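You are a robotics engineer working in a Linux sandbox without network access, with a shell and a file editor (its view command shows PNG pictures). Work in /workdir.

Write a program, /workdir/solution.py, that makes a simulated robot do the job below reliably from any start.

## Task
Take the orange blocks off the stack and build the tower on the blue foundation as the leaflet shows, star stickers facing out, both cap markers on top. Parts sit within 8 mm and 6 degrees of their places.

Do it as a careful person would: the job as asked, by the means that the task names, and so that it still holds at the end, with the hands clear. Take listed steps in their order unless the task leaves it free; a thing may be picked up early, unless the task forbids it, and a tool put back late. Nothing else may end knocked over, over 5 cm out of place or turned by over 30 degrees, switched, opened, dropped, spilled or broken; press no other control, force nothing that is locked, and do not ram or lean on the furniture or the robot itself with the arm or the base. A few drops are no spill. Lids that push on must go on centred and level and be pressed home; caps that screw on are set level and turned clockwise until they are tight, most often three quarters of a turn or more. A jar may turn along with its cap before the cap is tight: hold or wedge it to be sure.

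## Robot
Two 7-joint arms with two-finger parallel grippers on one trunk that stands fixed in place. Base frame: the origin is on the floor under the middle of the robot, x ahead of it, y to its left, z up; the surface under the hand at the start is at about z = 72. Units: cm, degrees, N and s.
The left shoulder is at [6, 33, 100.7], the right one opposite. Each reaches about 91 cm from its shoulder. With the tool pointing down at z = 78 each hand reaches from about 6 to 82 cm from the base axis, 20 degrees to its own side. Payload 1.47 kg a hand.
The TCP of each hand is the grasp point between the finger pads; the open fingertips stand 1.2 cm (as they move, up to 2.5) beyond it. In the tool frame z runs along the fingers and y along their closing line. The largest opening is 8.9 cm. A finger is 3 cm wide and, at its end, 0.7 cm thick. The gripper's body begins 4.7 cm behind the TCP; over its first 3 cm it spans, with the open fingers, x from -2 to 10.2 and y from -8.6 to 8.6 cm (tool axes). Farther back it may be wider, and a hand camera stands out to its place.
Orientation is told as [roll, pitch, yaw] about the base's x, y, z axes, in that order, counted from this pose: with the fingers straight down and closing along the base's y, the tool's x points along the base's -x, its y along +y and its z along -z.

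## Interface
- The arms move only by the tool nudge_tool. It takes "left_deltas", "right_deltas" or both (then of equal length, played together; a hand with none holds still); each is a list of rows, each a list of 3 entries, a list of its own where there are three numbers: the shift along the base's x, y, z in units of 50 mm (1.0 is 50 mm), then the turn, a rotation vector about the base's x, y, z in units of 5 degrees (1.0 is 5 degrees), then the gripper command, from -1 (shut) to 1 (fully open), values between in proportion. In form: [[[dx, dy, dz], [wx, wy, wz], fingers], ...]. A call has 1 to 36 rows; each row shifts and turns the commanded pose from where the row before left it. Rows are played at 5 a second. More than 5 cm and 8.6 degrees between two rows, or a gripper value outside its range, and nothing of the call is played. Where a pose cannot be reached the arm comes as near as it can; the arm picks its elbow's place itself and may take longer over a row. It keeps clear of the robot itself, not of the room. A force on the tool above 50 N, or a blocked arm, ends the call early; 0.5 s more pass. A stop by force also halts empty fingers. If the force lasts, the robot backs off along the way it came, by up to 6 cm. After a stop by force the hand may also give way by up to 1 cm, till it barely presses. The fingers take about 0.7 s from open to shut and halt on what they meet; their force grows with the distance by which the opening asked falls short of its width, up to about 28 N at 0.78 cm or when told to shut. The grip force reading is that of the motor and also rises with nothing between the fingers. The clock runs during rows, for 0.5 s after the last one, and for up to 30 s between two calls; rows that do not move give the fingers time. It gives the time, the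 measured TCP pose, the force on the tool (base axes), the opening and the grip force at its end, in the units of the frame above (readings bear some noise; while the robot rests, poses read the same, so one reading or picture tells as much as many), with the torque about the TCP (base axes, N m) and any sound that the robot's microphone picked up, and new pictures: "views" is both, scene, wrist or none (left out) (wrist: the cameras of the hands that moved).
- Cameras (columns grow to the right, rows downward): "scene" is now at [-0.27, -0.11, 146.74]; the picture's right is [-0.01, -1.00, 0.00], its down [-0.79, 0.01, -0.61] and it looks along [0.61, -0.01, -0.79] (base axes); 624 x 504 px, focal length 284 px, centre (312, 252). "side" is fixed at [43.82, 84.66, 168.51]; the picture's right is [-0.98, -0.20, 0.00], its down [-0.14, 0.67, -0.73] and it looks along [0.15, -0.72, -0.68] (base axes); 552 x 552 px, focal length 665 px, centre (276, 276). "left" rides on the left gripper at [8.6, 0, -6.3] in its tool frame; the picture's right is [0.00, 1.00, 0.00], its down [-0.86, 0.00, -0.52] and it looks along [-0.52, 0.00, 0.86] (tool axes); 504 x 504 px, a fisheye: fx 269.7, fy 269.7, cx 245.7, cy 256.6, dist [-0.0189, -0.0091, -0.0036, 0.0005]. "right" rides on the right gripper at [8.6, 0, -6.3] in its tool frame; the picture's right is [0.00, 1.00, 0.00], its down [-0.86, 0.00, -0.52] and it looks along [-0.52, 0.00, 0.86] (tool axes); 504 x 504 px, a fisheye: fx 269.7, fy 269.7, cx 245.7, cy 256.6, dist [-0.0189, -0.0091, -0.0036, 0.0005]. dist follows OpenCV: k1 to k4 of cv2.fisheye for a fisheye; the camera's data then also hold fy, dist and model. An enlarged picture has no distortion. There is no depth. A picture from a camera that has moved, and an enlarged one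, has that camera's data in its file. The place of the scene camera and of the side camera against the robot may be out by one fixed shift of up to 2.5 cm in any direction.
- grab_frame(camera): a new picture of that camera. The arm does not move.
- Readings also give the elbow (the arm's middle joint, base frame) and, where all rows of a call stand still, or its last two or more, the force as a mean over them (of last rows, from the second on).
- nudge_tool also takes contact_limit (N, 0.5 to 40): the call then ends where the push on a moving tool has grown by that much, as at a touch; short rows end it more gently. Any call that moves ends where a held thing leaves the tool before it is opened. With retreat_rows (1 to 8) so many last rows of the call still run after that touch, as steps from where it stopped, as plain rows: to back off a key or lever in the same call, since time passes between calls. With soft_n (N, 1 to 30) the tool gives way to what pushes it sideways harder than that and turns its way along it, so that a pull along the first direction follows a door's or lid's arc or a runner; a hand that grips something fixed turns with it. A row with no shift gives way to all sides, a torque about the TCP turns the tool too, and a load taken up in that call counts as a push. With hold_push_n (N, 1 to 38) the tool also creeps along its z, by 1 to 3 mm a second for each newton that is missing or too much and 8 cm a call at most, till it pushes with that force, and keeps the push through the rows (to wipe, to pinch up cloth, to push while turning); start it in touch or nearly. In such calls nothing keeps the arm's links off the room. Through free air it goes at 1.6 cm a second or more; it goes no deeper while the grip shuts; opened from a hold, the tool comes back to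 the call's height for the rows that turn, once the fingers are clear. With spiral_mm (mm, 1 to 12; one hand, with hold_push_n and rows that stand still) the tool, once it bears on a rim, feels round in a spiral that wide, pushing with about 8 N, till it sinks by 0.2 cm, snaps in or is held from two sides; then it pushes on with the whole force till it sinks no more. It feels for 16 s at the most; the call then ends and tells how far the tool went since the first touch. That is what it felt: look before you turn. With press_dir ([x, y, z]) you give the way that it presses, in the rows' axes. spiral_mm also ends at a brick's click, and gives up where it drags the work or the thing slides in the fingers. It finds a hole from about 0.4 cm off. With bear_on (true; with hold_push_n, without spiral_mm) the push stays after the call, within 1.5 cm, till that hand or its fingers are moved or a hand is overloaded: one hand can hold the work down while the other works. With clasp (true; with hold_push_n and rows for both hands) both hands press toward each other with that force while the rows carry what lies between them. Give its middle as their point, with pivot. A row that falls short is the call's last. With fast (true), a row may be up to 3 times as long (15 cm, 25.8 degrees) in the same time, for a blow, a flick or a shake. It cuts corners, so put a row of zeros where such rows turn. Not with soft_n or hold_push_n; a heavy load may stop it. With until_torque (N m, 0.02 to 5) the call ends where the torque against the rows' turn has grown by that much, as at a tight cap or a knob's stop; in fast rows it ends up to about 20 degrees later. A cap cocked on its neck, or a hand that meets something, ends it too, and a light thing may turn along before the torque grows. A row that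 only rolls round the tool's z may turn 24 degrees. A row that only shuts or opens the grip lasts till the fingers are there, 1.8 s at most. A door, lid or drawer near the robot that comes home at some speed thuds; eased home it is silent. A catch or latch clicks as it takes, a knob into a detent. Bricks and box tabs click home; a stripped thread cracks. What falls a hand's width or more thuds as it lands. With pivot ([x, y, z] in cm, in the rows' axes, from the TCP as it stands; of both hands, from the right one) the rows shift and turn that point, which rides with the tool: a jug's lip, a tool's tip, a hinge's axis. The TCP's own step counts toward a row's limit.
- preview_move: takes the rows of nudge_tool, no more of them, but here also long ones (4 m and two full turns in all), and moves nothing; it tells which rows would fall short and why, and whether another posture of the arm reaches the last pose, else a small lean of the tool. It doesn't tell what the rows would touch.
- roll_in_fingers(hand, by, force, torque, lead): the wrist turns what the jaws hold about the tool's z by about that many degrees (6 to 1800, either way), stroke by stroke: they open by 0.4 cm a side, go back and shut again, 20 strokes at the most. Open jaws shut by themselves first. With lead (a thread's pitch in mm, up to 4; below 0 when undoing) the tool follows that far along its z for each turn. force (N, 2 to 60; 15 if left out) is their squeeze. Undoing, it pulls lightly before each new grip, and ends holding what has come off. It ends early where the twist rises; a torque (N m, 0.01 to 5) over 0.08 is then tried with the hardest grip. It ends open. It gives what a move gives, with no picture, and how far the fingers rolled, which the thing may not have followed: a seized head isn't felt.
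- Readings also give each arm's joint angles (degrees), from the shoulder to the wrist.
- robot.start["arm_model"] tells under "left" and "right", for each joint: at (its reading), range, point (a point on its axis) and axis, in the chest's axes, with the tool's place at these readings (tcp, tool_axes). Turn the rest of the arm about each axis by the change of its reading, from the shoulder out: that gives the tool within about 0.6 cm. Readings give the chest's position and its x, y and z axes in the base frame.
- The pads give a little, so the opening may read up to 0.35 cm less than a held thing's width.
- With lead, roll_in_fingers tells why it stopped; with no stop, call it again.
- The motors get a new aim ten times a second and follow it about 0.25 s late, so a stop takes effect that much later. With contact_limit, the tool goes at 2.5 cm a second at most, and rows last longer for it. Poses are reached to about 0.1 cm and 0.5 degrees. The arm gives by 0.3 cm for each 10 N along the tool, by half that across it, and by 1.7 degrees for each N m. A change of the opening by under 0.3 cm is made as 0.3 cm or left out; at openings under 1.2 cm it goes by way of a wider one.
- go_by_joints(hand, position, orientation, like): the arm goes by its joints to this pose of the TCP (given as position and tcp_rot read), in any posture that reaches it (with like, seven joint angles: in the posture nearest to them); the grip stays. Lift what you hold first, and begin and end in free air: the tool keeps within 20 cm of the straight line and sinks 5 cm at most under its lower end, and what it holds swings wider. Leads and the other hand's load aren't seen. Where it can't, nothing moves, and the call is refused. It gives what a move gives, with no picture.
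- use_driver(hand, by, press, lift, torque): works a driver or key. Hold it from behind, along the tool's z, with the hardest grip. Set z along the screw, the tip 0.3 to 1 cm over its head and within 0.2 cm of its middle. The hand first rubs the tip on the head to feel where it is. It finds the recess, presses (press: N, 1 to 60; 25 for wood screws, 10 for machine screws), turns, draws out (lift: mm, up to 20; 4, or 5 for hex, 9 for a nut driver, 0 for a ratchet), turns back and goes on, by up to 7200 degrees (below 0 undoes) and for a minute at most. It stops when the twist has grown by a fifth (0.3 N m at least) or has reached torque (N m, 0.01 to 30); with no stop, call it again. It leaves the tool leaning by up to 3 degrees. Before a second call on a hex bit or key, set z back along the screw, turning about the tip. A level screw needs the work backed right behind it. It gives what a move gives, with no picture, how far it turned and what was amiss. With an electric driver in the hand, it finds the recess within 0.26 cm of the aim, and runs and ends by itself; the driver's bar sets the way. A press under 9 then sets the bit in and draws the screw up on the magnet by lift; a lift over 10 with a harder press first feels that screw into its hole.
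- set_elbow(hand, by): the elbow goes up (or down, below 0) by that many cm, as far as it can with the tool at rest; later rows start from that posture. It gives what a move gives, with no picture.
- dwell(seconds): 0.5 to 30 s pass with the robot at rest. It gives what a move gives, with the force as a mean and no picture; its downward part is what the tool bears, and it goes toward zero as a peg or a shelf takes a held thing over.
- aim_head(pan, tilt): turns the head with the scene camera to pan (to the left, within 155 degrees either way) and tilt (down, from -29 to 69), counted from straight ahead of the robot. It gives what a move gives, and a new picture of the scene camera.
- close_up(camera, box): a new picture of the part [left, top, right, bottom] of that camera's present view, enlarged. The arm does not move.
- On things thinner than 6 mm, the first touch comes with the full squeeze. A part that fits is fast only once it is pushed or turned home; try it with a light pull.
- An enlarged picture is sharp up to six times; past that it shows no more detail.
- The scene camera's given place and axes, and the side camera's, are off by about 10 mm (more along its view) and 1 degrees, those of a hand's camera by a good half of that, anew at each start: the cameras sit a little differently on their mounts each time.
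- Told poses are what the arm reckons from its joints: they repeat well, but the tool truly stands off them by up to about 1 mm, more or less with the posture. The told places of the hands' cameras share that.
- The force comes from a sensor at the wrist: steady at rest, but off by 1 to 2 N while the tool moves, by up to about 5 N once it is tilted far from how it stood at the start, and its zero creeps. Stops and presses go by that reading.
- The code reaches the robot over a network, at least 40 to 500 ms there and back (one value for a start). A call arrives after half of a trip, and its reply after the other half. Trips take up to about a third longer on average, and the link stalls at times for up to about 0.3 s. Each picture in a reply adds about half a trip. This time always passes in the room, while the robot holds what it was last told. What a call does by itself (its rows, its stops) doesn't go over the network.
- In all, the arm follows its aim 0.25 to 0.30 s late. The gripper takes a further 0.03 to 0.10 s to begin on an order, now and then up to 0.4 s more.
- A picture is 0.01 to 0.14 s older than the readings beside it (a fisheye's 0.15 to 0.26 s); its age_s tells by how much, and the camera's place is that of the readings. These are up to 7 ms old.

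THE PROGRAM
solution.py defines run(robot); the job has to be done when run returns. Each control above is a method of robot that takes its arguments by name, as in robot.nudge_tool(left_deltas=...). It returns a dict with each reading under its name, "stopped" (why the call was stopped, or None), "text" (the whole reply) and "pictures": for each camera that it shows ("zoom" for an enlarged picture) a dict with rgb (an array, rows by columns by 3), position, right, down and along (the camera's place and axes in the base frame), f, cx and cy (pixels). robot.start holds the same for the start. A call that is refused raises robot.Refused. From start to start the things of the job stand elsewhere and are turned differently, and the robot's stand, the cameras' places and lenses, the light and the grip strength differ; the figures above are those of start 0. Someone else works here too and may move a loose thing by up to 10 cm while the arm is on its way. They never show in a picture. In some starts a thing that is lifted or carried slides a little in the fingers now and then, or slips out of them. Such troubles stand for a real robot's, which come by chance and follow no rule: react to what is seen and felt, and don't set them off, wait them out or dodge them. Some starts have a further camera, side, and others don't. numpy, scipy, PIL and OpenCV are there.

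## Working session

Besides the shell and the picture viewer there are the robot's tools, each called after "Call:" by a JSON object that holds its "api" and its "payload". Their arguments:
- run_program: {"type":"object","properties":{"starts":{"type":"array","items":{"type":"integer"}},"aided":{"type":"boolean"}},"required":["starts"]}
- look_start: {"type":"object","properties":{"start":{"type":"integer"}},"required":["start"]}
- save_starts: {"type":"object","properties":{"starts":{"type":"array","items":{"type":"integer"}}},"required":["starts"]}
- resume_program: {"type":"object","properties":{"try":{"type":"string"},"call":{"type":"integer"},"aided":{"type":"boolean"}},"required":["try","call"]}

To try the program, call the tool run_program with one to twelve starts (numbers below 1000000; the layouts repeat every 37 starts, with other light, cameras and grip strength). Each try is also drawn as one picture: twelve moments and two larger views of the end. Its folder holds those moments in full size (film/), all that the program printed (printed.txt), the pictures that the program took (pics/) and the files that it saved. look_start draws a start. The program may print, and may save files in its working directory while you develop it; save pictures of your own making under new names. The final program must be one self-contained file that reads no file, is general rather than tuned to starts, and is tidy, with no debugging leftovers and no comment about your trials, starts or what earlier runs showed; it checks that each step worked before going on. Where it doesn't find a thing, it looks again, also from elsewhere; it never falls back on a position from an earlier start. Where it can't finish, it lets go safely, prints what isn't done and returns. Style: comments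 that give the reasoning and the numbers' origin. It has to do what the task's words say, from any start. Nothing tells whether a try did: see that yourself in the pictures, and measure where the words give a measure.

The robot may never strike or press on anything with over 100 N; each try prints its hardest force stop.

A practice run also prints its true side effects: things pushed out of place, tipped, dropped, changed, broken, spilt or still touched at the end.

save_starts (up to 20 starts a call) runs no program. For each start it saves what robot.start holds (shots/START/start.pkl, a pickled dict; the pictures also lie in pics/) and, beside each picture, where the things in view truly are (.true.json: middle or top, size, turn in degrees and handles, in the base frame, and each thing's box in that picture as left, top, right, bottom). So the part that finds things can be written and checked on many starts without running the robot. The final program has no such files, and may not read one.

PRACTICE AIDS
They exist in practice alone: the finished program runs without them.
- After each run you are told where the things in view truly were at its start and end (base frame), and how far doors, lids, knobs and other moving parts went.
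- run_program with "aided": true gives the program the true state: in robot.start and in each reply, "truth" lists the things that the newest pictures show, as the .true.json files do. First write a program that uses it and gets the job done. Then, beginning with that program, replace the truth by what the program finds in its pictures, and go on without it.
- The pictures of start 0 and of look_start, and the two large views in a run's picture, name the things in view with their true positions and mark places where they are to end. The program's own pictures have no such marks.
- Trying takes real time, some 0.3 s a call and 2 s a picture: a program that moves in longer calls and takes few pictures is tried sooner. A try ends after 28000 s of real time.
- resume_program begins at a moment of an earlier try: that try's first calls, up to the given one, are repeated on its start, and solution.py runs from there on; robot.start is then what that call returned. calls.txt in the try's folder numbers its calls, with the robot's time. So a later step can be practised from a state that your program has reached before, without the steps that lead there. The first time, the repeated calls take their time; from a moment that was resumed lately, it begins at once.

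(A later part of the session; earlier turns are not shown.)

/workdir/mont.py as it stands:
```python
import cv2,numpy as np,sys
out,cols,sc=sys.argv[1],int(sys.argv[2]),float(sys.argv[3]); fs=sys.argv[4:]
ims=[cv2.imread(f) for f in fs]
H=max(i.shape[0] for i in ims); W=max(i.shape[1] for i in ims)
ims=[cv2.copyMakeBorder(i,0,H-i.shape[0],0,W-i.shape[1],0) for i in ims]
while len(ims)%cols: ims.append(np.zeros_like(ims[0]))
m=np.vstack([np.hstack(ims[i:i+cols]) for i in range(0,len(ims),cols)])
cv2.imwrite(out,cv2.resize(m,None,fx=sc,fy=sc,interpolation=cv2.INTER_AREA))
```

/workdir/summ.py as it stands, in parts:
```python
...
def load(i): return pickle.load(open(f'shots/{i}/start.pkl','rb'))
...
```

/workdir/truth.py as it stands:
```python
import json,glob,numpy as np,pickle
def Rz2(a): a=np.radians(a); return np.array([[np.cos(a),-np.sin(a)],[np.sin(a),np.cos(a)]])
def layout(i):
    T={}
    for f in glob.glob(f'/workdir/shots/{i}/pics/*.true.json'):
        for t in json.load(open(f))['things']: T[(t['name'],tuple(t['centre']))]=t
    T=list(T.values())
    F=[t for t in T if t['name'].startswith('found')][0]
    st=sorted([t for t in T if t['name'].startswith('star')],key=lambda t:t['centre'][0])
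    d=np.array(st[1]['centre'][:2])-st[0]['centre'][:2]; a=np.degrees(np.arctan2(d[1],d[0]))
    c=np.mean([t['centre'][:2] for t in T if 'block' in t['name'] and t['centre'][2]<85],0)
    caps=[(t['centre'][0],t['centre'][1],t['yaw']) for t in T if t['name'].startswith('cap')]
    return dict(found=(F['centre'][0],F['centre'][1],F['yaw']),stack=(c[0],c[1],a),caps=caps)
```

View /workdir/v/m.png

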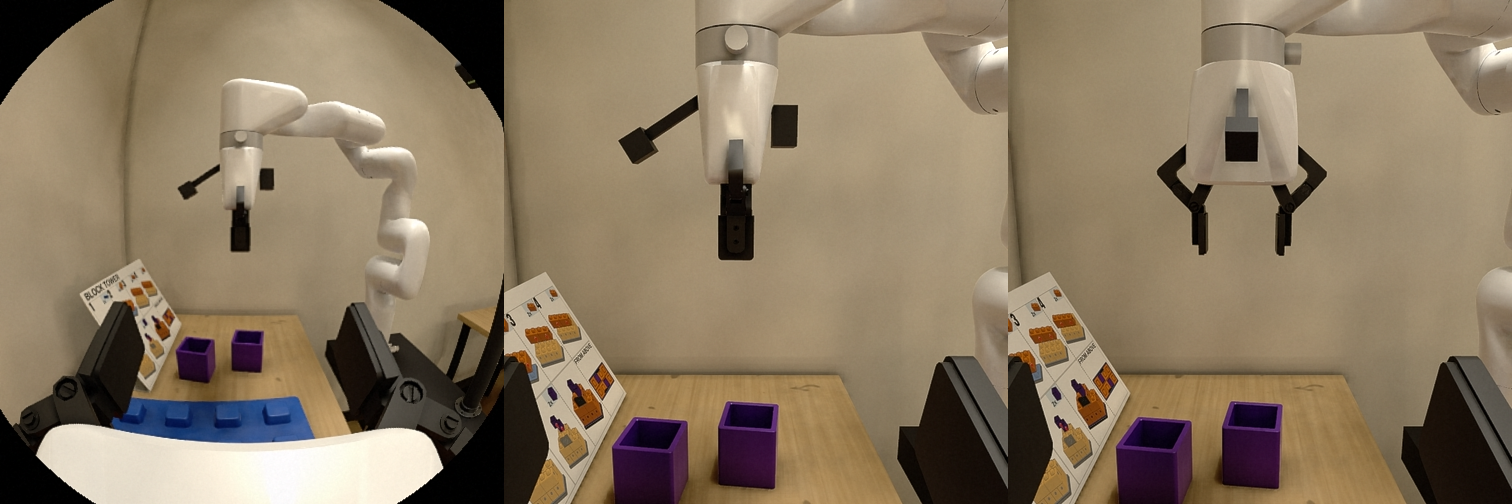

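```bash
cd /workdir
cat > src/10_head.py <<'E'
"""Builds the leaflet's block tower on the blue foundation.

The blocks are wider than the jaws open, so each is carried by one stud, and each cap by one wall.
Everything is found with the two hand cameras, by fitting the known shapes to the pictures.
Units are cm and degrees; a pose is a 4 x 4 matrix in the base frame.
"""
import itertools

import cv2
import numpy as np
from scipy import ndimage
from scipy.spatial.transform import Rotation

# Sizes of the kit. A part's frame lies in the middle of its underside, x along its length.
PITCH = 10.3                     # from stud to stud
STUD_HEIGHT = 2.5
STUD_WIDTH = 5.3                 # near its foot, where the pads take it
CAP_WALL = 0.8
BODY = {'block': (20.3, 10.1, 10.2), 'cap': (8.6, 8.6, 9.4),
        'foundation': (43.7, 23.0, 3.0), 'stack': (43.7, 33.4, 3.0)}
STUD_GRID = {'block': (2, 1), 'cap': (0, 0), 'foundation': (4, 2), 'stack': (4, 3)}
LEAFLET = (19.3, 42.0, 26.5)     # an A-frame: depth, width, height; its print faces its -x
PLATE, LAYER = BODY['foundation'][2], BODY['block'][2]
TABLE = 72.0                     # as the task gives it; the cameras refine it

HANDS = ('left', 'right')
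DOWN = np.diag([-1.0, 1.0, -1.0])    # the tool's axes at roll = pitch = yaw = 0


class Trouble(Exception):
    """A step did not go as planned; the hand is free again and the step may be tried anew."""


class GiveUp(Exception):
    """The job cannot be finished."""


# ---------------------------------------------------------------- poses

def pose(rotation=np.eye(3), position=(0, 0, 0)):
    T = np.eye(4)
    T[:3, :3], T[:3, 3] = rotation, position
    return T


def turn(vector):
    """The rotation matrix of a rotation vector in degrees."""
    return Rotation.from_rotvec(np.asarray(vector, float), degrees=True).as_matrix()


def turn_vector(matrix):
    return Rotation.from_matrix(matrix).as_rotvec(degrees=True)


def upright(x, y, z, yaw=0.0):
    return pose(turn([0, 0, yaw]), (x, y, z))


def yaw_of(T):
    return np.degrees(np.arctan2(T[1, 0], T[0, 0]))


def tilt_of(T):
    return np.degrees(np.arccos(np.clip(T[2, 2], -1, 1)))


def inverse(T):
    return np.linalg.inv(T)


def apply(T, points):
    """Points (n x 3) through one pose or a stack of poses."""
    return np.asarray(points) @ np.swapaxes(T[..., :3, :3], -1, -2) + T[..., None, :3, 3]


def shifted(T, offset):
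    out = np.array(T, float)
    out[..., :3, 3] += offset
    return out


def raised(T, height):
    return shifted(T, (0, 0, height))


def grid(*axes):
    return np.array(list(itertools.product(*axes)), float).reshape(-1, len(axes))


def wrap(angle, period=360.0):
    return (angle + period / 2) % period - period / 2


# ---------------------------------------------------------------- the things on the table

class Part:
    """A block, cap, plate or the leaflet. A starred block has its sticker on its -y side."""

    def __init__(self, kind, T, starred=False, plate=None):
        self.kind, self.T, self.starred = kind, T, starred
        self.plate = plate           # the plate that it stands on and would move with

    def studs(self):
        """The middles of the studs' feet, in the part's frame."""
        nx, ny = STUD_GRID[self.kind]
        return grid((np.arange(nx) - (nx - 1) / 2) * PITCH, (np.arange(ny) - (ny - 1) / 2) * PITCH,
                    [BODY[self.kind][2]])

    def boxes(self):
        """The solid as boxes in the part's frame: middles and half sizes, the body first."""
        if self.kind == 'leaflet':
            depth, width, height = LEAFLET
            steps = np.array([1, 2, 3, 4]) / 4       # the A-frame as a staircase that encloses it
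            half = np.c_[depth / 2 * (1.25 - steps), np.full(4, width / 2), height * steps / 2]
            return half * (0, 0, 1), half
        size = np.array(BODY[self.kind])
        studs = self.studs() + (0, 0, STUD_HEIGHT / 2)
        stud = np.array([STUD_WIDTH, STUD_WIDTH, STUD_HEIGHT]) / 2
        return np.vstack([size * (0, 0, 0.5), studs]), np.vstack([size / 2] + [stud] * len(studs))

    def middle(self):
        return apply(self.T, [(0, 0, BODY[self.kind][2] / 2)])[0]

    def skin(self):
        """Points on the underside and round the top, closer together than a stud is wide."""
        length, width, height = BODY[self.kind]
        xs = np.linspace(-length / 2, length / 2, int(length / 4) + 2)
        ys = np.linspace(-width / 2, width / 2, int(width / 4) + 2)
        return np.vstack([grid(xs, ys, [0]), grid(xs[[0, -1]], ys[[0, -1]], [height / 2, height])])


class Obstacles:
    """Parts as upright prisms that reach down to the table: nothing is ever passed from below."""

    def __init__(self, parts, table, wall):
        self.table, self.wall = table, wall
        rows = []
        for part in parts:
            middles, halves = part.boxes()
            R = part.T[:3, :3]
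            level = R[:, np.argmin(abs(R[2, :2]))]            # an axis of the part that lies level
            along = level[:2] / np.linalg.norm(level[:2])
            axes = np.array([[*along, 0], [-along[1], along[0], 0], [0, 0, 1]])
            middles, halves = apply(part.T, middles), halves @ abs(axes @ R).T
            rows += [(*m[:2], *along, *h[:2], m[2] + h[2]) for m, h in zip(middles, halves)]
        self.prisms = np.array(rows, np.float32).reshape(-1, 7)

    def lift_needed(self, points, radii):
        """How far each set of balls (... x n x 3) must rise to be clear; below 0 where it is clear."""
        points, radii = points.astype(np.float32), np.asarray(radii, np.float32)
        need = self.table + radii - points[..., 2]
        for x, y, cos, sin, half_x, half_y, top in self.prisms:
            dx, dy = points[..., 0] - x, points[..., 1] - y
            out_x = np.maximum(abs(dx * cos + dy * sin) - half_x, 0)
            out_y = np.maximum(abs(dy * cos - dx * sin) - half_y, 0)
            inside = radii ** 2 - out_x ** 2 - out_y ** 2
            need = np.maximum(need, np.where(inside > 0, top + np.sqrt(abs(inside)) - points[..., 2], -99))
        return np.where(points[..., 0] + radii > self.wall, 99, need).max(-1)

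E
cat > src/20_motion.py <<'E'

# ---------------------------------------------------------------- reach and free paths

def fingertip(gap):
    """How far the fingertips stand beyond the TCP: 1.2 cm when open, 2.5 cm when shut, on an arc."""
    return np.interp(gap, [0, 3, 5.3, 7.1, 8.9], [2.5, 2.4, 2.1, 1.75, 1.2])


def hand_points(gap, fingers=True):
    """Points on the hull of the hand in the tool frame, taken from pictures of it."""
    sides, half = (-1, 1), gap / 2
    points = [grid(sides, [-half - 4.1, half + 4.1], [-5.6]),             # knuckles
              grid([-2.1, 2.1], [-4.8, 0, 4.8], [-4.7]),                  # body
              grid([-2.9, 2.9], [-4.8, 0, 4.8], [-10]),
              grid([-3.6, 3.6], [-4.5, 0, 4.5], [-14, -18, -22, -27]),    # flange and last link
              grid([-5.3], [-2.2, 2.2], [-7.8, -11.4]),                   # the box on its back
              grid([7.5, 10.2], [-1.4, 1.4], [-6.2, -9.5])]               # camera
    if fingers:
        points.append(grid([-1.5, 1.5], [-half - 1.3, 0, half + 1.3], [fingertip(gap), -2]))
    return np.vstack(points)


def to_coordinates(T):
    """A tool pose as x, y, z, yaw and the two parts of its lean; a carried part stays level as yaw runs."""
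    M = T[:3, :3] @ DOWN
    quaternion = Rotation.from_matrix(M).as_quat()
    yaw = wrap(2 * np.degrees(np.arctan2(quaternion[2], quaternion[3])))
    return np.r_[T[:3, 3], yaw, turn_vector(turn([0, 0, -yaw]) @ M)[:2]]


def to_poses(coordinates):
    c = np.atleast_2d(coordinates)
    zero = np.zeros(len(c))
    T = np.tile(np.eye(4), (len(c), 1, 1))
    T[:, :3, :3] = turn(np.c_[zero, zero, c[:, 3]]) @ turn(np.c_[c[:, 4:], zero]) @ DOWN
    T[:, :3, 3] = c[:, :3]
    return T


# Weights that make cm and degrees comparable: a row may take 5 cm or 8.6 degrees.
EFFORT = np.array([1, 1, 1, 0.5, 0.5, 0.5])


class Reach:
    """What one arm can reach, from the link lengths in robot.start['arm_model']."""
    SPARE = 0.6          # cm kept from the full stretch
    NEAREST = 22.0       # cm from shoulder to wrist, below which the arm folds onto itself
    ROLL_GAP = 18.0      # the last joint stops 5 degrees short of camera-to-shoulder; the rest is for the elbow's swing

    def __init__(self, start, hand):
        model = start['arm_model'][hand]
        chest = pose(np.array(start['chest axes']).T, start['chest position'])
        points = apply(chest, np.array(model['point'] + [model['tcp']]))
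        self.shoulder, elbow, wrist, tcp = points[[1, 3, 5, 7]]
        tool_z = chest[:3, :3] @ np.array(model['tool_axes'][2])
        self.upper, self.fore = np.linalg.norm(elbow - self.shoulder), np.linalg.norm(wrist - elbow)
        self.behind = (tcp - wrist) @ tool_z                 # the wrist lies this far behind the TCP ...
        self.aside = np.linalg.norm(tcp - wrist - self.behind * tool_z)    # ... and this far off its axis

    def wrist(self, T):
        """The wrist's place nearest the shoulder, and its bearing round the tool's z from the camera."""
        on_axis = T[..., :3, 3] - self.behind * T[..., :3, 2]
        x, y = (np.sum((self.shoulder - on_axis) * T[..., :3, k], -1) for k in (0, 1))
        roll = np.arctan2(y, x)
        side = np.cos(roll)[..., None] * T[..., :3, 0] + np.sin(roll)[..., None] * T[..., :3, 1]
        return on_axis + self.aside * side, np.degrees(roll)

    def spare(self, T):
        """The stretch left at each pose, in cm; below 0 where it is out of reach."""
        wrist, roll = self.wrist(T)
        distance = np.linalg.norm(wrist - self.shoulder, axis=-1)
        spare = self.upper + self.fore - self.SPARE - distance
        return np.where((distance > self.NEAREST) & (abs(roll) > self.ROLL_GAP), spare, -99)

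    def balls(self, T, points, margin):
        """Balls round the given tool points and along the forearm, with the elbow up."""
        wrist = self.wrist(T)[0]
        line = wrist - self.shoulder
        distance = np.linalg.norm(line, axis=-1, keepdims=True)
        line = line / distance
        up = np.array([0, 0, 1.0]) - line * line[..., 2:]
        up /= np.linalg.norm(up, axis=-1, keepdims=True)
        along = (self.upper ** 2 - self.fore ** 2 + distance ** 2) / (2 * distance)
        elbow = self.shoulder + along * line + np.sqrt(np.maximum(self.upper ** 2 - along ** 2, 0)) * up
        # The elbow swings as it likes, so only half of its height over the line is counted on.
        elbow = (elbow + self.shoulder + along * line) / 2
        forearm = np.stack([wrist + share * (elbow - wrist) for share in (0, 0.2, 0.4, 0.6, 0.8)], -2)
        radii = np.r_[np.zeros(len(points)), np.full(5, 6.0)] + margin
        return np.concatenate([apply(T, points), forearm], -2), radii

    def clear(self, T, points, obstacles, margin):
        return obstacles.lift_needed(*self.balls(T, points, margin)) <= 0

    def route(self, start, goal, points, obstacles, margin, headroom):
        """The lowest free path between two poses as rows of coordinates, or None.

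        The way over the ground is straight or bent towards the shoulder; the height follows what has to be
        passed, plus as much of the headroom as the arm can reach.
        """
        a, b = to_coordinates(start), to_coordinates(goal)
        short = wrap(b[3] - a[3])
        inward = self.shoulder[:2] - (a[:2] + b[:2]) / 2
        inward /= np.linalg.norm(inward)
        timings = ((0, 1), (0.25, 0.75), (0, 0.5), (0.5, 1))          # when along the way the hand turns
        for bend, spin, (begin, end) in itertools.product((0, 8, 16, 26, -10), (short, short - 360 * np.sign(short)), timings):
            step = np.r_[b[:2] - a[:2], 0, spin, b[4:] - a[4:]]
            s = np.linspace(0, 1, int((np.linalg.norm(step * EFFORT) + 2 * abs(bend)) / 1.5) + 3)
            path = a + np.outer(s, step)
            path[:, 3:] = a[3:] + np.outer(np.clip((s - begin) / (end - begin), 0, 1), step[3:])
            path[:, :2] += np.outer(np.sin(np.pi * s) * bend, inward)
            path[:, 2] = min(a[2], b[2])
            path = self._with_heights(path, a[2], b[2], points, obstacles, margin, headroom)
            if path is not None:
                return path
        return None

    def _with_heights(self, path, first, last, points, obstacles, margin, headroom):
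        T = to_poses(path)
        if (abs(self.wrist(T)[1]) < self.ROLL_GAP).any():
            return None
        need = path[:, 2] + obstacles.lift_needed(*self.balls(T, points, margin))
        need = ndimage.maximum_filter1d(need, 3)          # covers what lies between two samples
        need[[0, -1]] = np.maximum(need[[0, -1]], (first - headroom, last - headroom))
        # Rise once and sink once, with no dips between.
        hull = np.minimum(np.maximum.accumulate(need), np.maximum.accumulate(need[::-1])[::-1])
        for extra in np.linspace(headroom, 0, 4):
            height = hull + extra
            if extra == headroom:                         # with reach to spare, ramps replace the steps
                distance = abs(np.subtract.outer(*[np.arange(len(path))] * 2))
                height = np.maximum(height, (height - 3.0 * distance).max(1))
            height = np.maximum(height, min(first, last))
            out = np.vstack([path[:1], path, path[-1:]])
            out[:, 2] = np.r_[first, max(height[0], first), height[1:-1], max(height[-1], last), last]
            T = to_poses(out[1:-1])
            if (self.spare(T) >= -0.2).all() and self.clear(T, points, obstacles, margin - 0.3).all():
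                return out
        return None


def timed(path, speed):
    """The path cut into calls of at most 34 rows, which speed up and slow down gently and ease round corners."""
    path = np.asarray(path, float)
    run = np.r_[0, np.cumsum(np.linalg.norm(np.diff(path, axis=0) * EFFORT, axis=1) + 1e-6)]

    def at(distance):
        return np.stack([np.interp(distance, run, column) for column in path.T], 1)

    gain = 1.0           # cm per row per row: 0.25 m/s^2, far too little to swing a block in the fingers
    for calls in itertools.count(1):
        pieces = []
        for begin, end in itertools.pairwise(np.linspace(0, run[-1], calls + 1)):
            s = np.linspace(begin, end, int((end - begin) / 0.25) + 3)
            kink = np.linalg.norm((at(np.clip(s - 1.5, 0, run[-1])) + at(np.clip(s + 1.5, 0, run[-1])) - 2 * at(s)) * EFFORT, axis=1)
            limit = np.minimum(speed, 2.0 / (kink + 1e-6))
            limit[[0, -1]] = min(speed, 0.3)
            v = np.sqrt((limit ** 2 + 2 * gain * abs(s[:, None] - s)).min(1))
            clock = np.r_[0, np.cumsum(2 * np.diff(s) / (v[1:] + v[:-1]))]
            pieces.append(at(np.interp(np.linspace(0, clock[-1], int(clock[-1]) + 2), clock, s)))
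        if max(map(len, pieces)) <= 35:
            return [to_poses(piece) for piece in pieces]

E
cat > src/40_plan.py <<'E'

# ---------------------------------------------------------------- the leaflet, and how to get a part to its place

class Slot:
    """A place in the tower, in the foundation's frame."""

    def __init__(self, name, kind, x, y, layer, yaw=0, starred=False):
        self.name, self.kind, self.starred = name, kind, starred
        self.T = upright(x * PITCH, y * PITCH, PLATE + layer * LAYER, yaw)
        self.part = None


def tower_steps():
    """The leaflet's steps 2 to 6, with x to the right and y to the back. Half a turn leaves the tower the same."""
    return [[Slot(f'step 2, block {n + 1}', 'block', x, 0, 0, 90) for n, x in enumerate((-1.5, -0.5, 0.5, 1.5))],
            [Slot(f'step 3, block {n + 1}', 'block', x, 0.5, 1) for n, x in enumerate((-1, 1))],
            [Slot(f'step 4, block {n + 1}', 'block', x, -0.5, 1) for n, x in enumerate((-1, 1))],
            [Slot('step 5, back starred block', 'block', 0, 0.5, 2, 180, True),
             Slot('step 5, front starred block', 'block', 0, -0.5, 2, 0, True)],
            [Slot('step 6, back cap', 'cap', -0.5, 0.5, 3), Slot('step 6, front cap', 'cap', 0.5, -0.5, 3)]]


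class Grips:
    """All ways to hold a kind of part: tool poses in the part's frame, and what each costs.

    The jaws close along a block's length, so that its weight does not turn it between the pads. The hand may
    then lean about that line to reach further. A stud tapers, so a leaning pad bears on its lowest corner
    alone: that corner goes to the stud's middle, right over the block's centre line.
    """

    def __init__(self, kind):
        poses, leans = [], []
        if kind == 'block':
            self.width, self.opening = STUD_WIDTH, 7.4
            for stud, side, lean in itertools.product((-1, 1), (0, 180), (-20, -10, 0, 12, 20, 30, 40, 50, 60)):
                R = turn([lean, 0, 0]) @ turn([0, 0, -90]) @ DOWN
                corner = R @ (-1.5 * np.sign(lean), 0, fingertip(STUD_WIDTH))
                foot = upright(stud * PITCH / 2, 0, LAYER + 0.35, side)       # 0.35 cm under the fingertips
                poses.append(foot @ pose(R, -corner))
                leans.append(lean)
        else:
            self.width, self.opening = CAP_WALL, 3.4
            for wall, side, lean in itertools.product((0, 90, 180, 270), (0, 180), (-20, -10, 0, 10, 20, 30, 40)):
                R = turn([lean, 0, 0]) @ turn([0, 0, -90]) @ DOWN
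                rim = upright(0, 0, 0, wall) @ upright((BODY['cap'][0] - CAP_WALL) / 2, 0, BODY['cap'][2] - 0.3, side)
                poses.append(rim @ pose(R, (0, -0.01 * lean, 0)))             # centred in the 7 cm mouth
                leans.append(lean)
        self.T, leans = np.array(poses), np.array(leans)
        self.cost = np.where(leans < 0, 2 - leans / 5, (leans > 0) * 1.5 + leans / 12 + (leans > 50) * 6)


GRIPS = {kind: Grips(kind) for kind in ('block', 'cap')}
UNSEAT = STUD_HEIGHT + 0.8       # a lift that takes a part off its studs
HOVER = STUD_HEIGHT + 1.7        # where a carried part waits over its place, with room for a slide in the fingers


class Spot:
    """Where a part is to be set down: on a plate's studs (pose in the plate's frame) or on the table."""

    def __init__(self, plate, T, tip=0.0):
        self.plate, self.local = plate, T
        # Beyond the arm's reach a block is brought in tipped up by this angle, its near bottom edge first.
        self.tip = tip

    def seated(self):
        return self.local if self.plate is None else self.plate.T @ self.local

    def released(self):
        edge = upright(-np.sign(self.tip) * BODY['block'][0] / 2, 0, 0)
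        return self.seated() @ edge @ pose(turn([0, -self.tip, 0])) @ inverse(edge)


class Carry:
    """One hand takes one part, in one grip, to one spot."""

    def __init__(self, hand, part, grip, spot):
        self.hand, self.part, self.grip, self.spot = hand, part, grip, spot


class Planner:
    def __init__(self, world, reach):
        self.world, self.reach = world, reach

    def sidestep(self, part, T):
        """A small shift away from the parts that stand right beside this pose, to go up or down clear of them."""
        away = np.zeros(2)
        size = np.array(BODY[part.kind][:2]) / 2
        for other in self.world.parts:
            if other is not part and other.kind in GRIPS and abs(other.T[2, 3] - T[2, 3]) < LAYER / 2:
                relative = inverse(T) @ other.T
                gap = abs(relative[:2, 3]) - size - abs(relative[:2, :2]) @ BODY[other.kind][:2] / 2
                if gap.max() < 1.5 and gap.min() < -2:
                    away[gap.argmax()] -= np.sign(relative[gap.argmax(), 3])
        return T[:3, :2] @ np.sign(away) * 1.6

    def grip_costs(self, hand, part, T, lift, obstacles):
        """For each grip, the cost of holding the part at pose T and just over it; infinite where it can't be done."""
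        grips, reach = GRIPS[part.kind], self.reach[hand]
        tools = T @ grips.T
        over = shifted(tools, self.sidestep(part, T) + (0, 0, lift))
        spare = np.min([reach.spare(tools), reach.spare(raised(tools, lift)), reach.spare(over)], 0)
        good = spare >= 0
        if good.any():
            good[good] = reach.clear(tools[good], hand_points(grips.opening, fingers=False), obstacles, 0.8)
        return np.where(good, np.maximum(3 - spare, 0), np.inf)

    def carry_path(self, hand, part, held, start, spot):
        """From a tool pose to the hover over the spot, holding the part at pose held in the tool frame."""
        hover = shifted(spot.released() @ inverse(held), self.sidestep(part, spot.seated()) + (0, 0, HOVER))
        points = np.vstack([hand_points(GRIPS[part.kind].width), apply(held, part.skin())])
        return self.reach[hand].route(start, hover, points, self.world.obstacles(part), 1.3, 1.8)

    def options(self, part, T, spots):
        """Carries of the part from pose T to any of the spots, as (cost, carry), the cheapest first."""
        grips, obstacles, found = GRIPS[part.kind], self.world.obstacles(part), []
        for hand in HANDS:
            taking = grips.cost + self.grip_costs(hand, part, T, UNSEAT, obstacles)
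            for spot in spots if np.isfinite(taking).any() else ():
                goal = spot.released()
                cost = taking + self.grip_costs(hand, part, goal, HOVER, obstacles) + 1.5 * abs(spot.tip) + 10 * bool(spot.tip)
                rolls = [self.reach[hand].wrist(P @ grips.T)[1] % 360 for P in (T, goal)]
                cost = cost + abs(rolls[1] - rolls[0]) / 60 + np.linalg.norm(goal[:2, 3] - T[:2, 3]) / 25
                found += [(cost[k], Carry(hand, part, grips.T[k], spot)) for k in np.flatnonzero(np.isfinite(cost))]
        return sorted(found, key=lambda option: option[0])

    def works(self, carry, T):
        start = shifted(T @ carry.grip, self.sidestep(carry.part, T) + (0, 0, UNSEAT))
        return self.carry_path(carry.hand, carry.part, inverse(carry.grip), start, carry.spot) is not None

    def best(self, part, T, spots):
        """The cheapest carry that also has a free path, with its cost."""
        return next(((cost, carry) for cost, carry in self.options(part, T, spots)[:8] if self.works(carry, T)),
                    (np.inf, None))

    def resting_spots(self, part, slots):
        """Free studs where a part can wait to be taken in another grip or by the other hand."""
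        spots = []
        for plate in (self.world.stack, self.world.foundation):
            tops = {}                # the highest free stud over each stud of the plate
            for other in self.world.parts:
                if other is plate or (other.plate is plate and other is not part and other.kind == 'block'):
                    for x, y, z in apply(inverse(plate.T) @ other.T, other.studs()):
                        key = (round(2 * x / PITCH), round(2 * y / PITCH))
                        tops[key] = max(tops.get(key, 0), PLATE + LAYER * round((z - PLATE) / LAYER))
            pairs = itertools.combinations(tops, 2) if part.kind == 'block' else zip(tops, tops)
            for a, b in pairs:
                if tops[a] == tops[b] and abs(a[0] - b[0]) + abs(a[1] - b[1]) <= 2:
                    T = upright((a[0] + b[0]) * PITCH / 4, (a[1] + b[1]) * PITCH / 4, tops[a], 90 * (a[0] == b[0]))
                    # Never on a place that the leaflet keeps for a part to come, and never squeezed between two.
                    kept = plate is self.world.foundation and any(np.allclose(T[:3, 3], s.T[:3, 3], atol=1) for s in slots)
                    if not kept and np.linalg.norm((plate.T @ T)[:3, 3] - part.T[:3, 3]) > 1:
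                        spots += [Spot(plate, T @ upright(0, 0, 0, yaw)) for yaw in (0, 180)]
        return spots

    def plan(self, parts, slot, later):
        """The first carry on the cheapest way of getting any of the parts into the slot, and whether it ends there."""
        turns = (0,) if slot.starred else (0, 180) if slot.kind == 'block' else (0, 90, 180, 270)
        goals = [Spot(self.world.foundation, slot.T @ upright(0, 0, 0, yaw)) for yaw in turns]
        for tips in ((0,), (4, 8, 12, 16, 20))[:2 if slot.kind == 'block' else 1]:
            spots = [Spot(g.plate, g.local, sign * tip) for g in goals for tip in tips for sign in (1, -1)[:1 + bool(tip)]]
            cost, carry = min((self.best(part, part.T, spots) for part in parts), key=lambda option: option[0])
            relays = []
            for part in parts if cost > RELAY_COST + 5 + 1.5 * tips[0] else ():
                for rest in self.resting_spots(part, later):
                    second = self.options(part, rest.seated(), spots)
                    first = self.options(part, part.T, [rest]) if second else []
                    if first:
                        relays.append((first[0][0] + second[0][0] + RELAY_COST, part, rest))
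            for estimate, part, rest in sorted(relays, key=lambda relay: relay[0])[:10]:
                if estimate < cost:
                    first, second = self.best(part, part.T, [rest]), self.best(part, rest.seated(), spots)
                    if first[0] + second[0] + RELAY_COST < cost:
                        cost, carry = first[0] + second[0] + RELAY_COST, first[1]
            if carry:
                return carry, any(carry.spot is spot for spot in spots)
        return None, False


RELAY_COST = 10.0    # a set-down on the way weighs about as much as a very steep lean

E
cat > offplan.py <<'E'
import sys,time,pickle
exec(''.join(open(f'/workdir/src/{f}').read() for f in ('10_head.py','20_motion.py','40_plan.py')))
from truth import layout
class W:
    def obstacles(s,skip=None): return Obstacles([p for p in s.parts if p is not skip],72,s.wall)
def world(i):
    L=layout(i); w=W()
    fx,fy,fa=L['found']; fa=wrap(fa+90,180)-90
    w.foundation=Part('foundation',upright(fx,fy,72,fa)); w.stack=Part('stack',upright(*L['stack'][:2],72,L['stack'][2]))
    w.parts=[w.foundation,w.stack]
    for x in (-1,1):
        for y in (-1,0,1):
            for l in (0,1)[:1+(y>=0)]:
                w.parts.append(Part('block',w.stack.T@upright(x*PITCH,y*PITCH,3+l*LAYER),y<0,w.stack))
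    for c in L['caps']: w.parts.append(Part('cap',upright(c[0],c[1],72,c[2])))
    w.wall=max(apply(p.T,p.skin())[:,0].max() for p in w.parts)+5
    return w
if __name__=='__main__':
  for i in [int(a) for a in sys.argv[1:]] or range(37):
    st=pickle.load(open(f'/workdir/shots/{i}/start.pkl','rb')); w=world(i); t0=time.time()
    P=Planner(w,{h:Reach(st,h) for h in HANDS}); steps=tower_steps(); out=''
    for k,step in enumerate(steps):
        step.sort(key=lambda s:-min(np.linalg.norm((w.foundation.T@s.T)[:2,3]-r.shoulder[:2]) for r in P.reach.values()))
        if k==0: step.sort(key=lambda s,x=step[0].T[0,3]:abs(s.T[0,3]-x))
        for slot in step:
            for n in range(4):
                used=[s.part for st_ in steps for s in st_]
                free=[p for p in w.parts if p.kind==slot.kind and p.starred==slot.starred and p not in used and not any(o.kind=='block' and 5<o.T[2,3]-p.T[2,3]<15 and np.linalg.norm(o.T[:2,3]-p.T[:2,3])<9 for o in w.parts)]
                if k==0: 
                    hi=[p for p in free if p.T[2,3]>80 or p.plate is w.foundation]; free=hi or free
                c,done=P.plan(free,slot,[s for st_ in steps for s in st_ if not s.part])
                if c is None: out+=' FAIL'; c=Carry('x',free[0],None,Spot(w.foundation,slot.T)); done=True
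                else:
                    lean=np.degrees(np.arcsin(c.grip[2,0])); out+=f" {c.hand[0].upper()}{lean:.0f}"+(f't{abs(c.spot.tip)}' if c.spot.tip else '')+('' if done else '>')
                c.part.T=c.spot.seated(); c.part.plate=c.spot.plate
                if done: slot.part=c.part; break
        out+=' |'
    print(i,out,f'{time.time()-t0:.1f}s',flush=True)
E
python3 -c "
import pickle,numpy as np
s=pickle.load(open('shots/7/start.pkl','rb')); print(s['arm_model']['left']['tool_axes'], s['left_tcp_rot'])"; timeout 550 python3 offplan.py
```

```text
[[-1.0, 0.0002, 0.0006], [0.0002, 1.0, -0.0005], [-0.0006, -0.0005, -1.0]] [0.0, 0.0, 0.0]
0  R50 L30 L0 L0 | L60 R20 | L50 L0 | L40 L0> R30 | R40 R20 | 2.6s
1  R50 L40 L12 L0 | L60 R30 | L40 L0 | L30 L50t8 | R40 R30 | 3.9s
2  R12 L30 L0 L0 | R0 L0 | R30 L12 | R0 R0 | R0 R0 | 0.4s
3  L40 L20 L0 L0 | R30 L0 | R50 L0 | L30 L50 | R20 L30 | 0.4s
4  R30 L30 L0 L0 | R20 L30 | L30 L0 | R0 R30 | R0 R0 | 0.6s
5  R50 L50 L30 L0 | R40t16 L30 | L60 L12 | L50 L0> R20t8 | R40 R30 | 5.6s
6  L40 L20 L0 L30 | L50 L12 | L30 L0 | L20 L50 | R30 L30 | 0.4s
7  L0 L0 L0 L0 | L0 L0 | L0 L0 | L0 L0 | R0 FAIL | 3.2s
8  R30 R0 R12 L0 | R0 R0 | R20 L20 | R0 R0 | R30 R0 | 0.6s
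9  L0 L0 L0 L12 | L0 L12 | L0 L0 | L0 L0 | R0 R20 | 1.0s
10  R0 R30 L20 L0 | R0 L20 | R20 L0 | R0 R20 | R0 R0 | 0.3s
11  L20 L0 L0 L0 | R30 L12 | L0 L0 | L12 L40 | R20 R0 | 0.4s
12  L50 L20 L0 L0 | R50 L0 | R50 L0 | L40 L50 | R30 L30 | 0.3s
13  L0 L12 L40 L0> R0 | R12 R30 | L0 L0> R0 | R0 R40 | R0 FAIL | 3.0s
14  R40 L40 L20 L0 | L50t8 R30 | L50 L12 | L40 L0> R50 | R40 R20 | 5.9s
15  R50 L30 L0 L0 | R50 L0 | L0> R30 L0 | L0> R30 R20 | R30 R30 | 1.1s
16  R20 R20 R30 L0 | R0 R20 | R30 L20 | R0 R0 | R20 R20 | 0.4s
17  L12 L0 L0 L20 | L20 L0 | L0 L0 | L0 L30 | R20 R0 | 0.5s
18  L30 L0 L50 R50 | L40 R30 | L12 L50 | L50 L40 | R40 R20 | 0.3s
19  R0 L20 L0 L0 | R0 R12 | L30 L0 | R0 L40 | R0 R0 | 0.4s
20  L0 L20 L50 L0> R0 | L30 R40 | L0 L50 | L50 L40 | R40 R0 | 0.8s
21  L20 L0 L0 L0 | L0 L0 | L0 L0 | L0 L0 | L20 R0 | 0.6s
22  L0 L0 L0 L0 | L0 L20 | L0 L0 | R0 L0 | R0 R0 | 0.4s
23  L30 L0 L0 L0 | L40 L0 | L20 L0 | L12 L40 | R30 R0 | 0.4s
24  L0 L20 L40 R40 | R20 R30 | L0 L30 | R0 L30 | R20 R0 | 0.9s
25  R50 L40 L20 L0 | R50t8 L0 | R50t4 L20 | L0> R50 L0> R40 | R40 R40 | 7.2s
26  L30 L0 L0 L0 | L30 L0 | L50 L0 | L0 R0 | R20 R10 | 0.4s
27  L20 L0 L0 L0 | L0 L0 | L30 L0 | L0 L50 | L30 R30 | 0.7s
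28  L40 L12 L0 L0 | R30 L0 | L50 L0 | L20 L40 | R0 R0 | 0.4s
29  L0 L0 L0 L0 | R20 L0 | L0 L0 | L0 L20 | R0 R0 | 0.4s
30  L40 L12 L0 L0 | R30 L0 | L50 L0 | L20 L40 | R0 R0 | 0.4s
31  L40 L20 L0 L0 | R40 L0 | R50 L0 | L30 L50 | R30 L20 | 0.5s
32  R20 L20 L0 L0 | R0 L20 | L20 L0 | R0 L30 | R20 R0 | 0.4s
33  R30 R20 L20 L0 | R12 R12 | R50 L0 | R0 R20 | R30 R20 | 0.4s
34  R0 L0 L0 L0 | R0 L0 | L0 L0 | L0 L30 | R0 R0 | 0.7s
35  L20 L0 L0 L0 | L0 L0 | L20 L0 | L0 L12 | R0 R0 | 0.8s
36  R40 L20 L0 L0 | R30 L0 | R40 L0 | L40 L50 | R30 R20 | 0.3s
```

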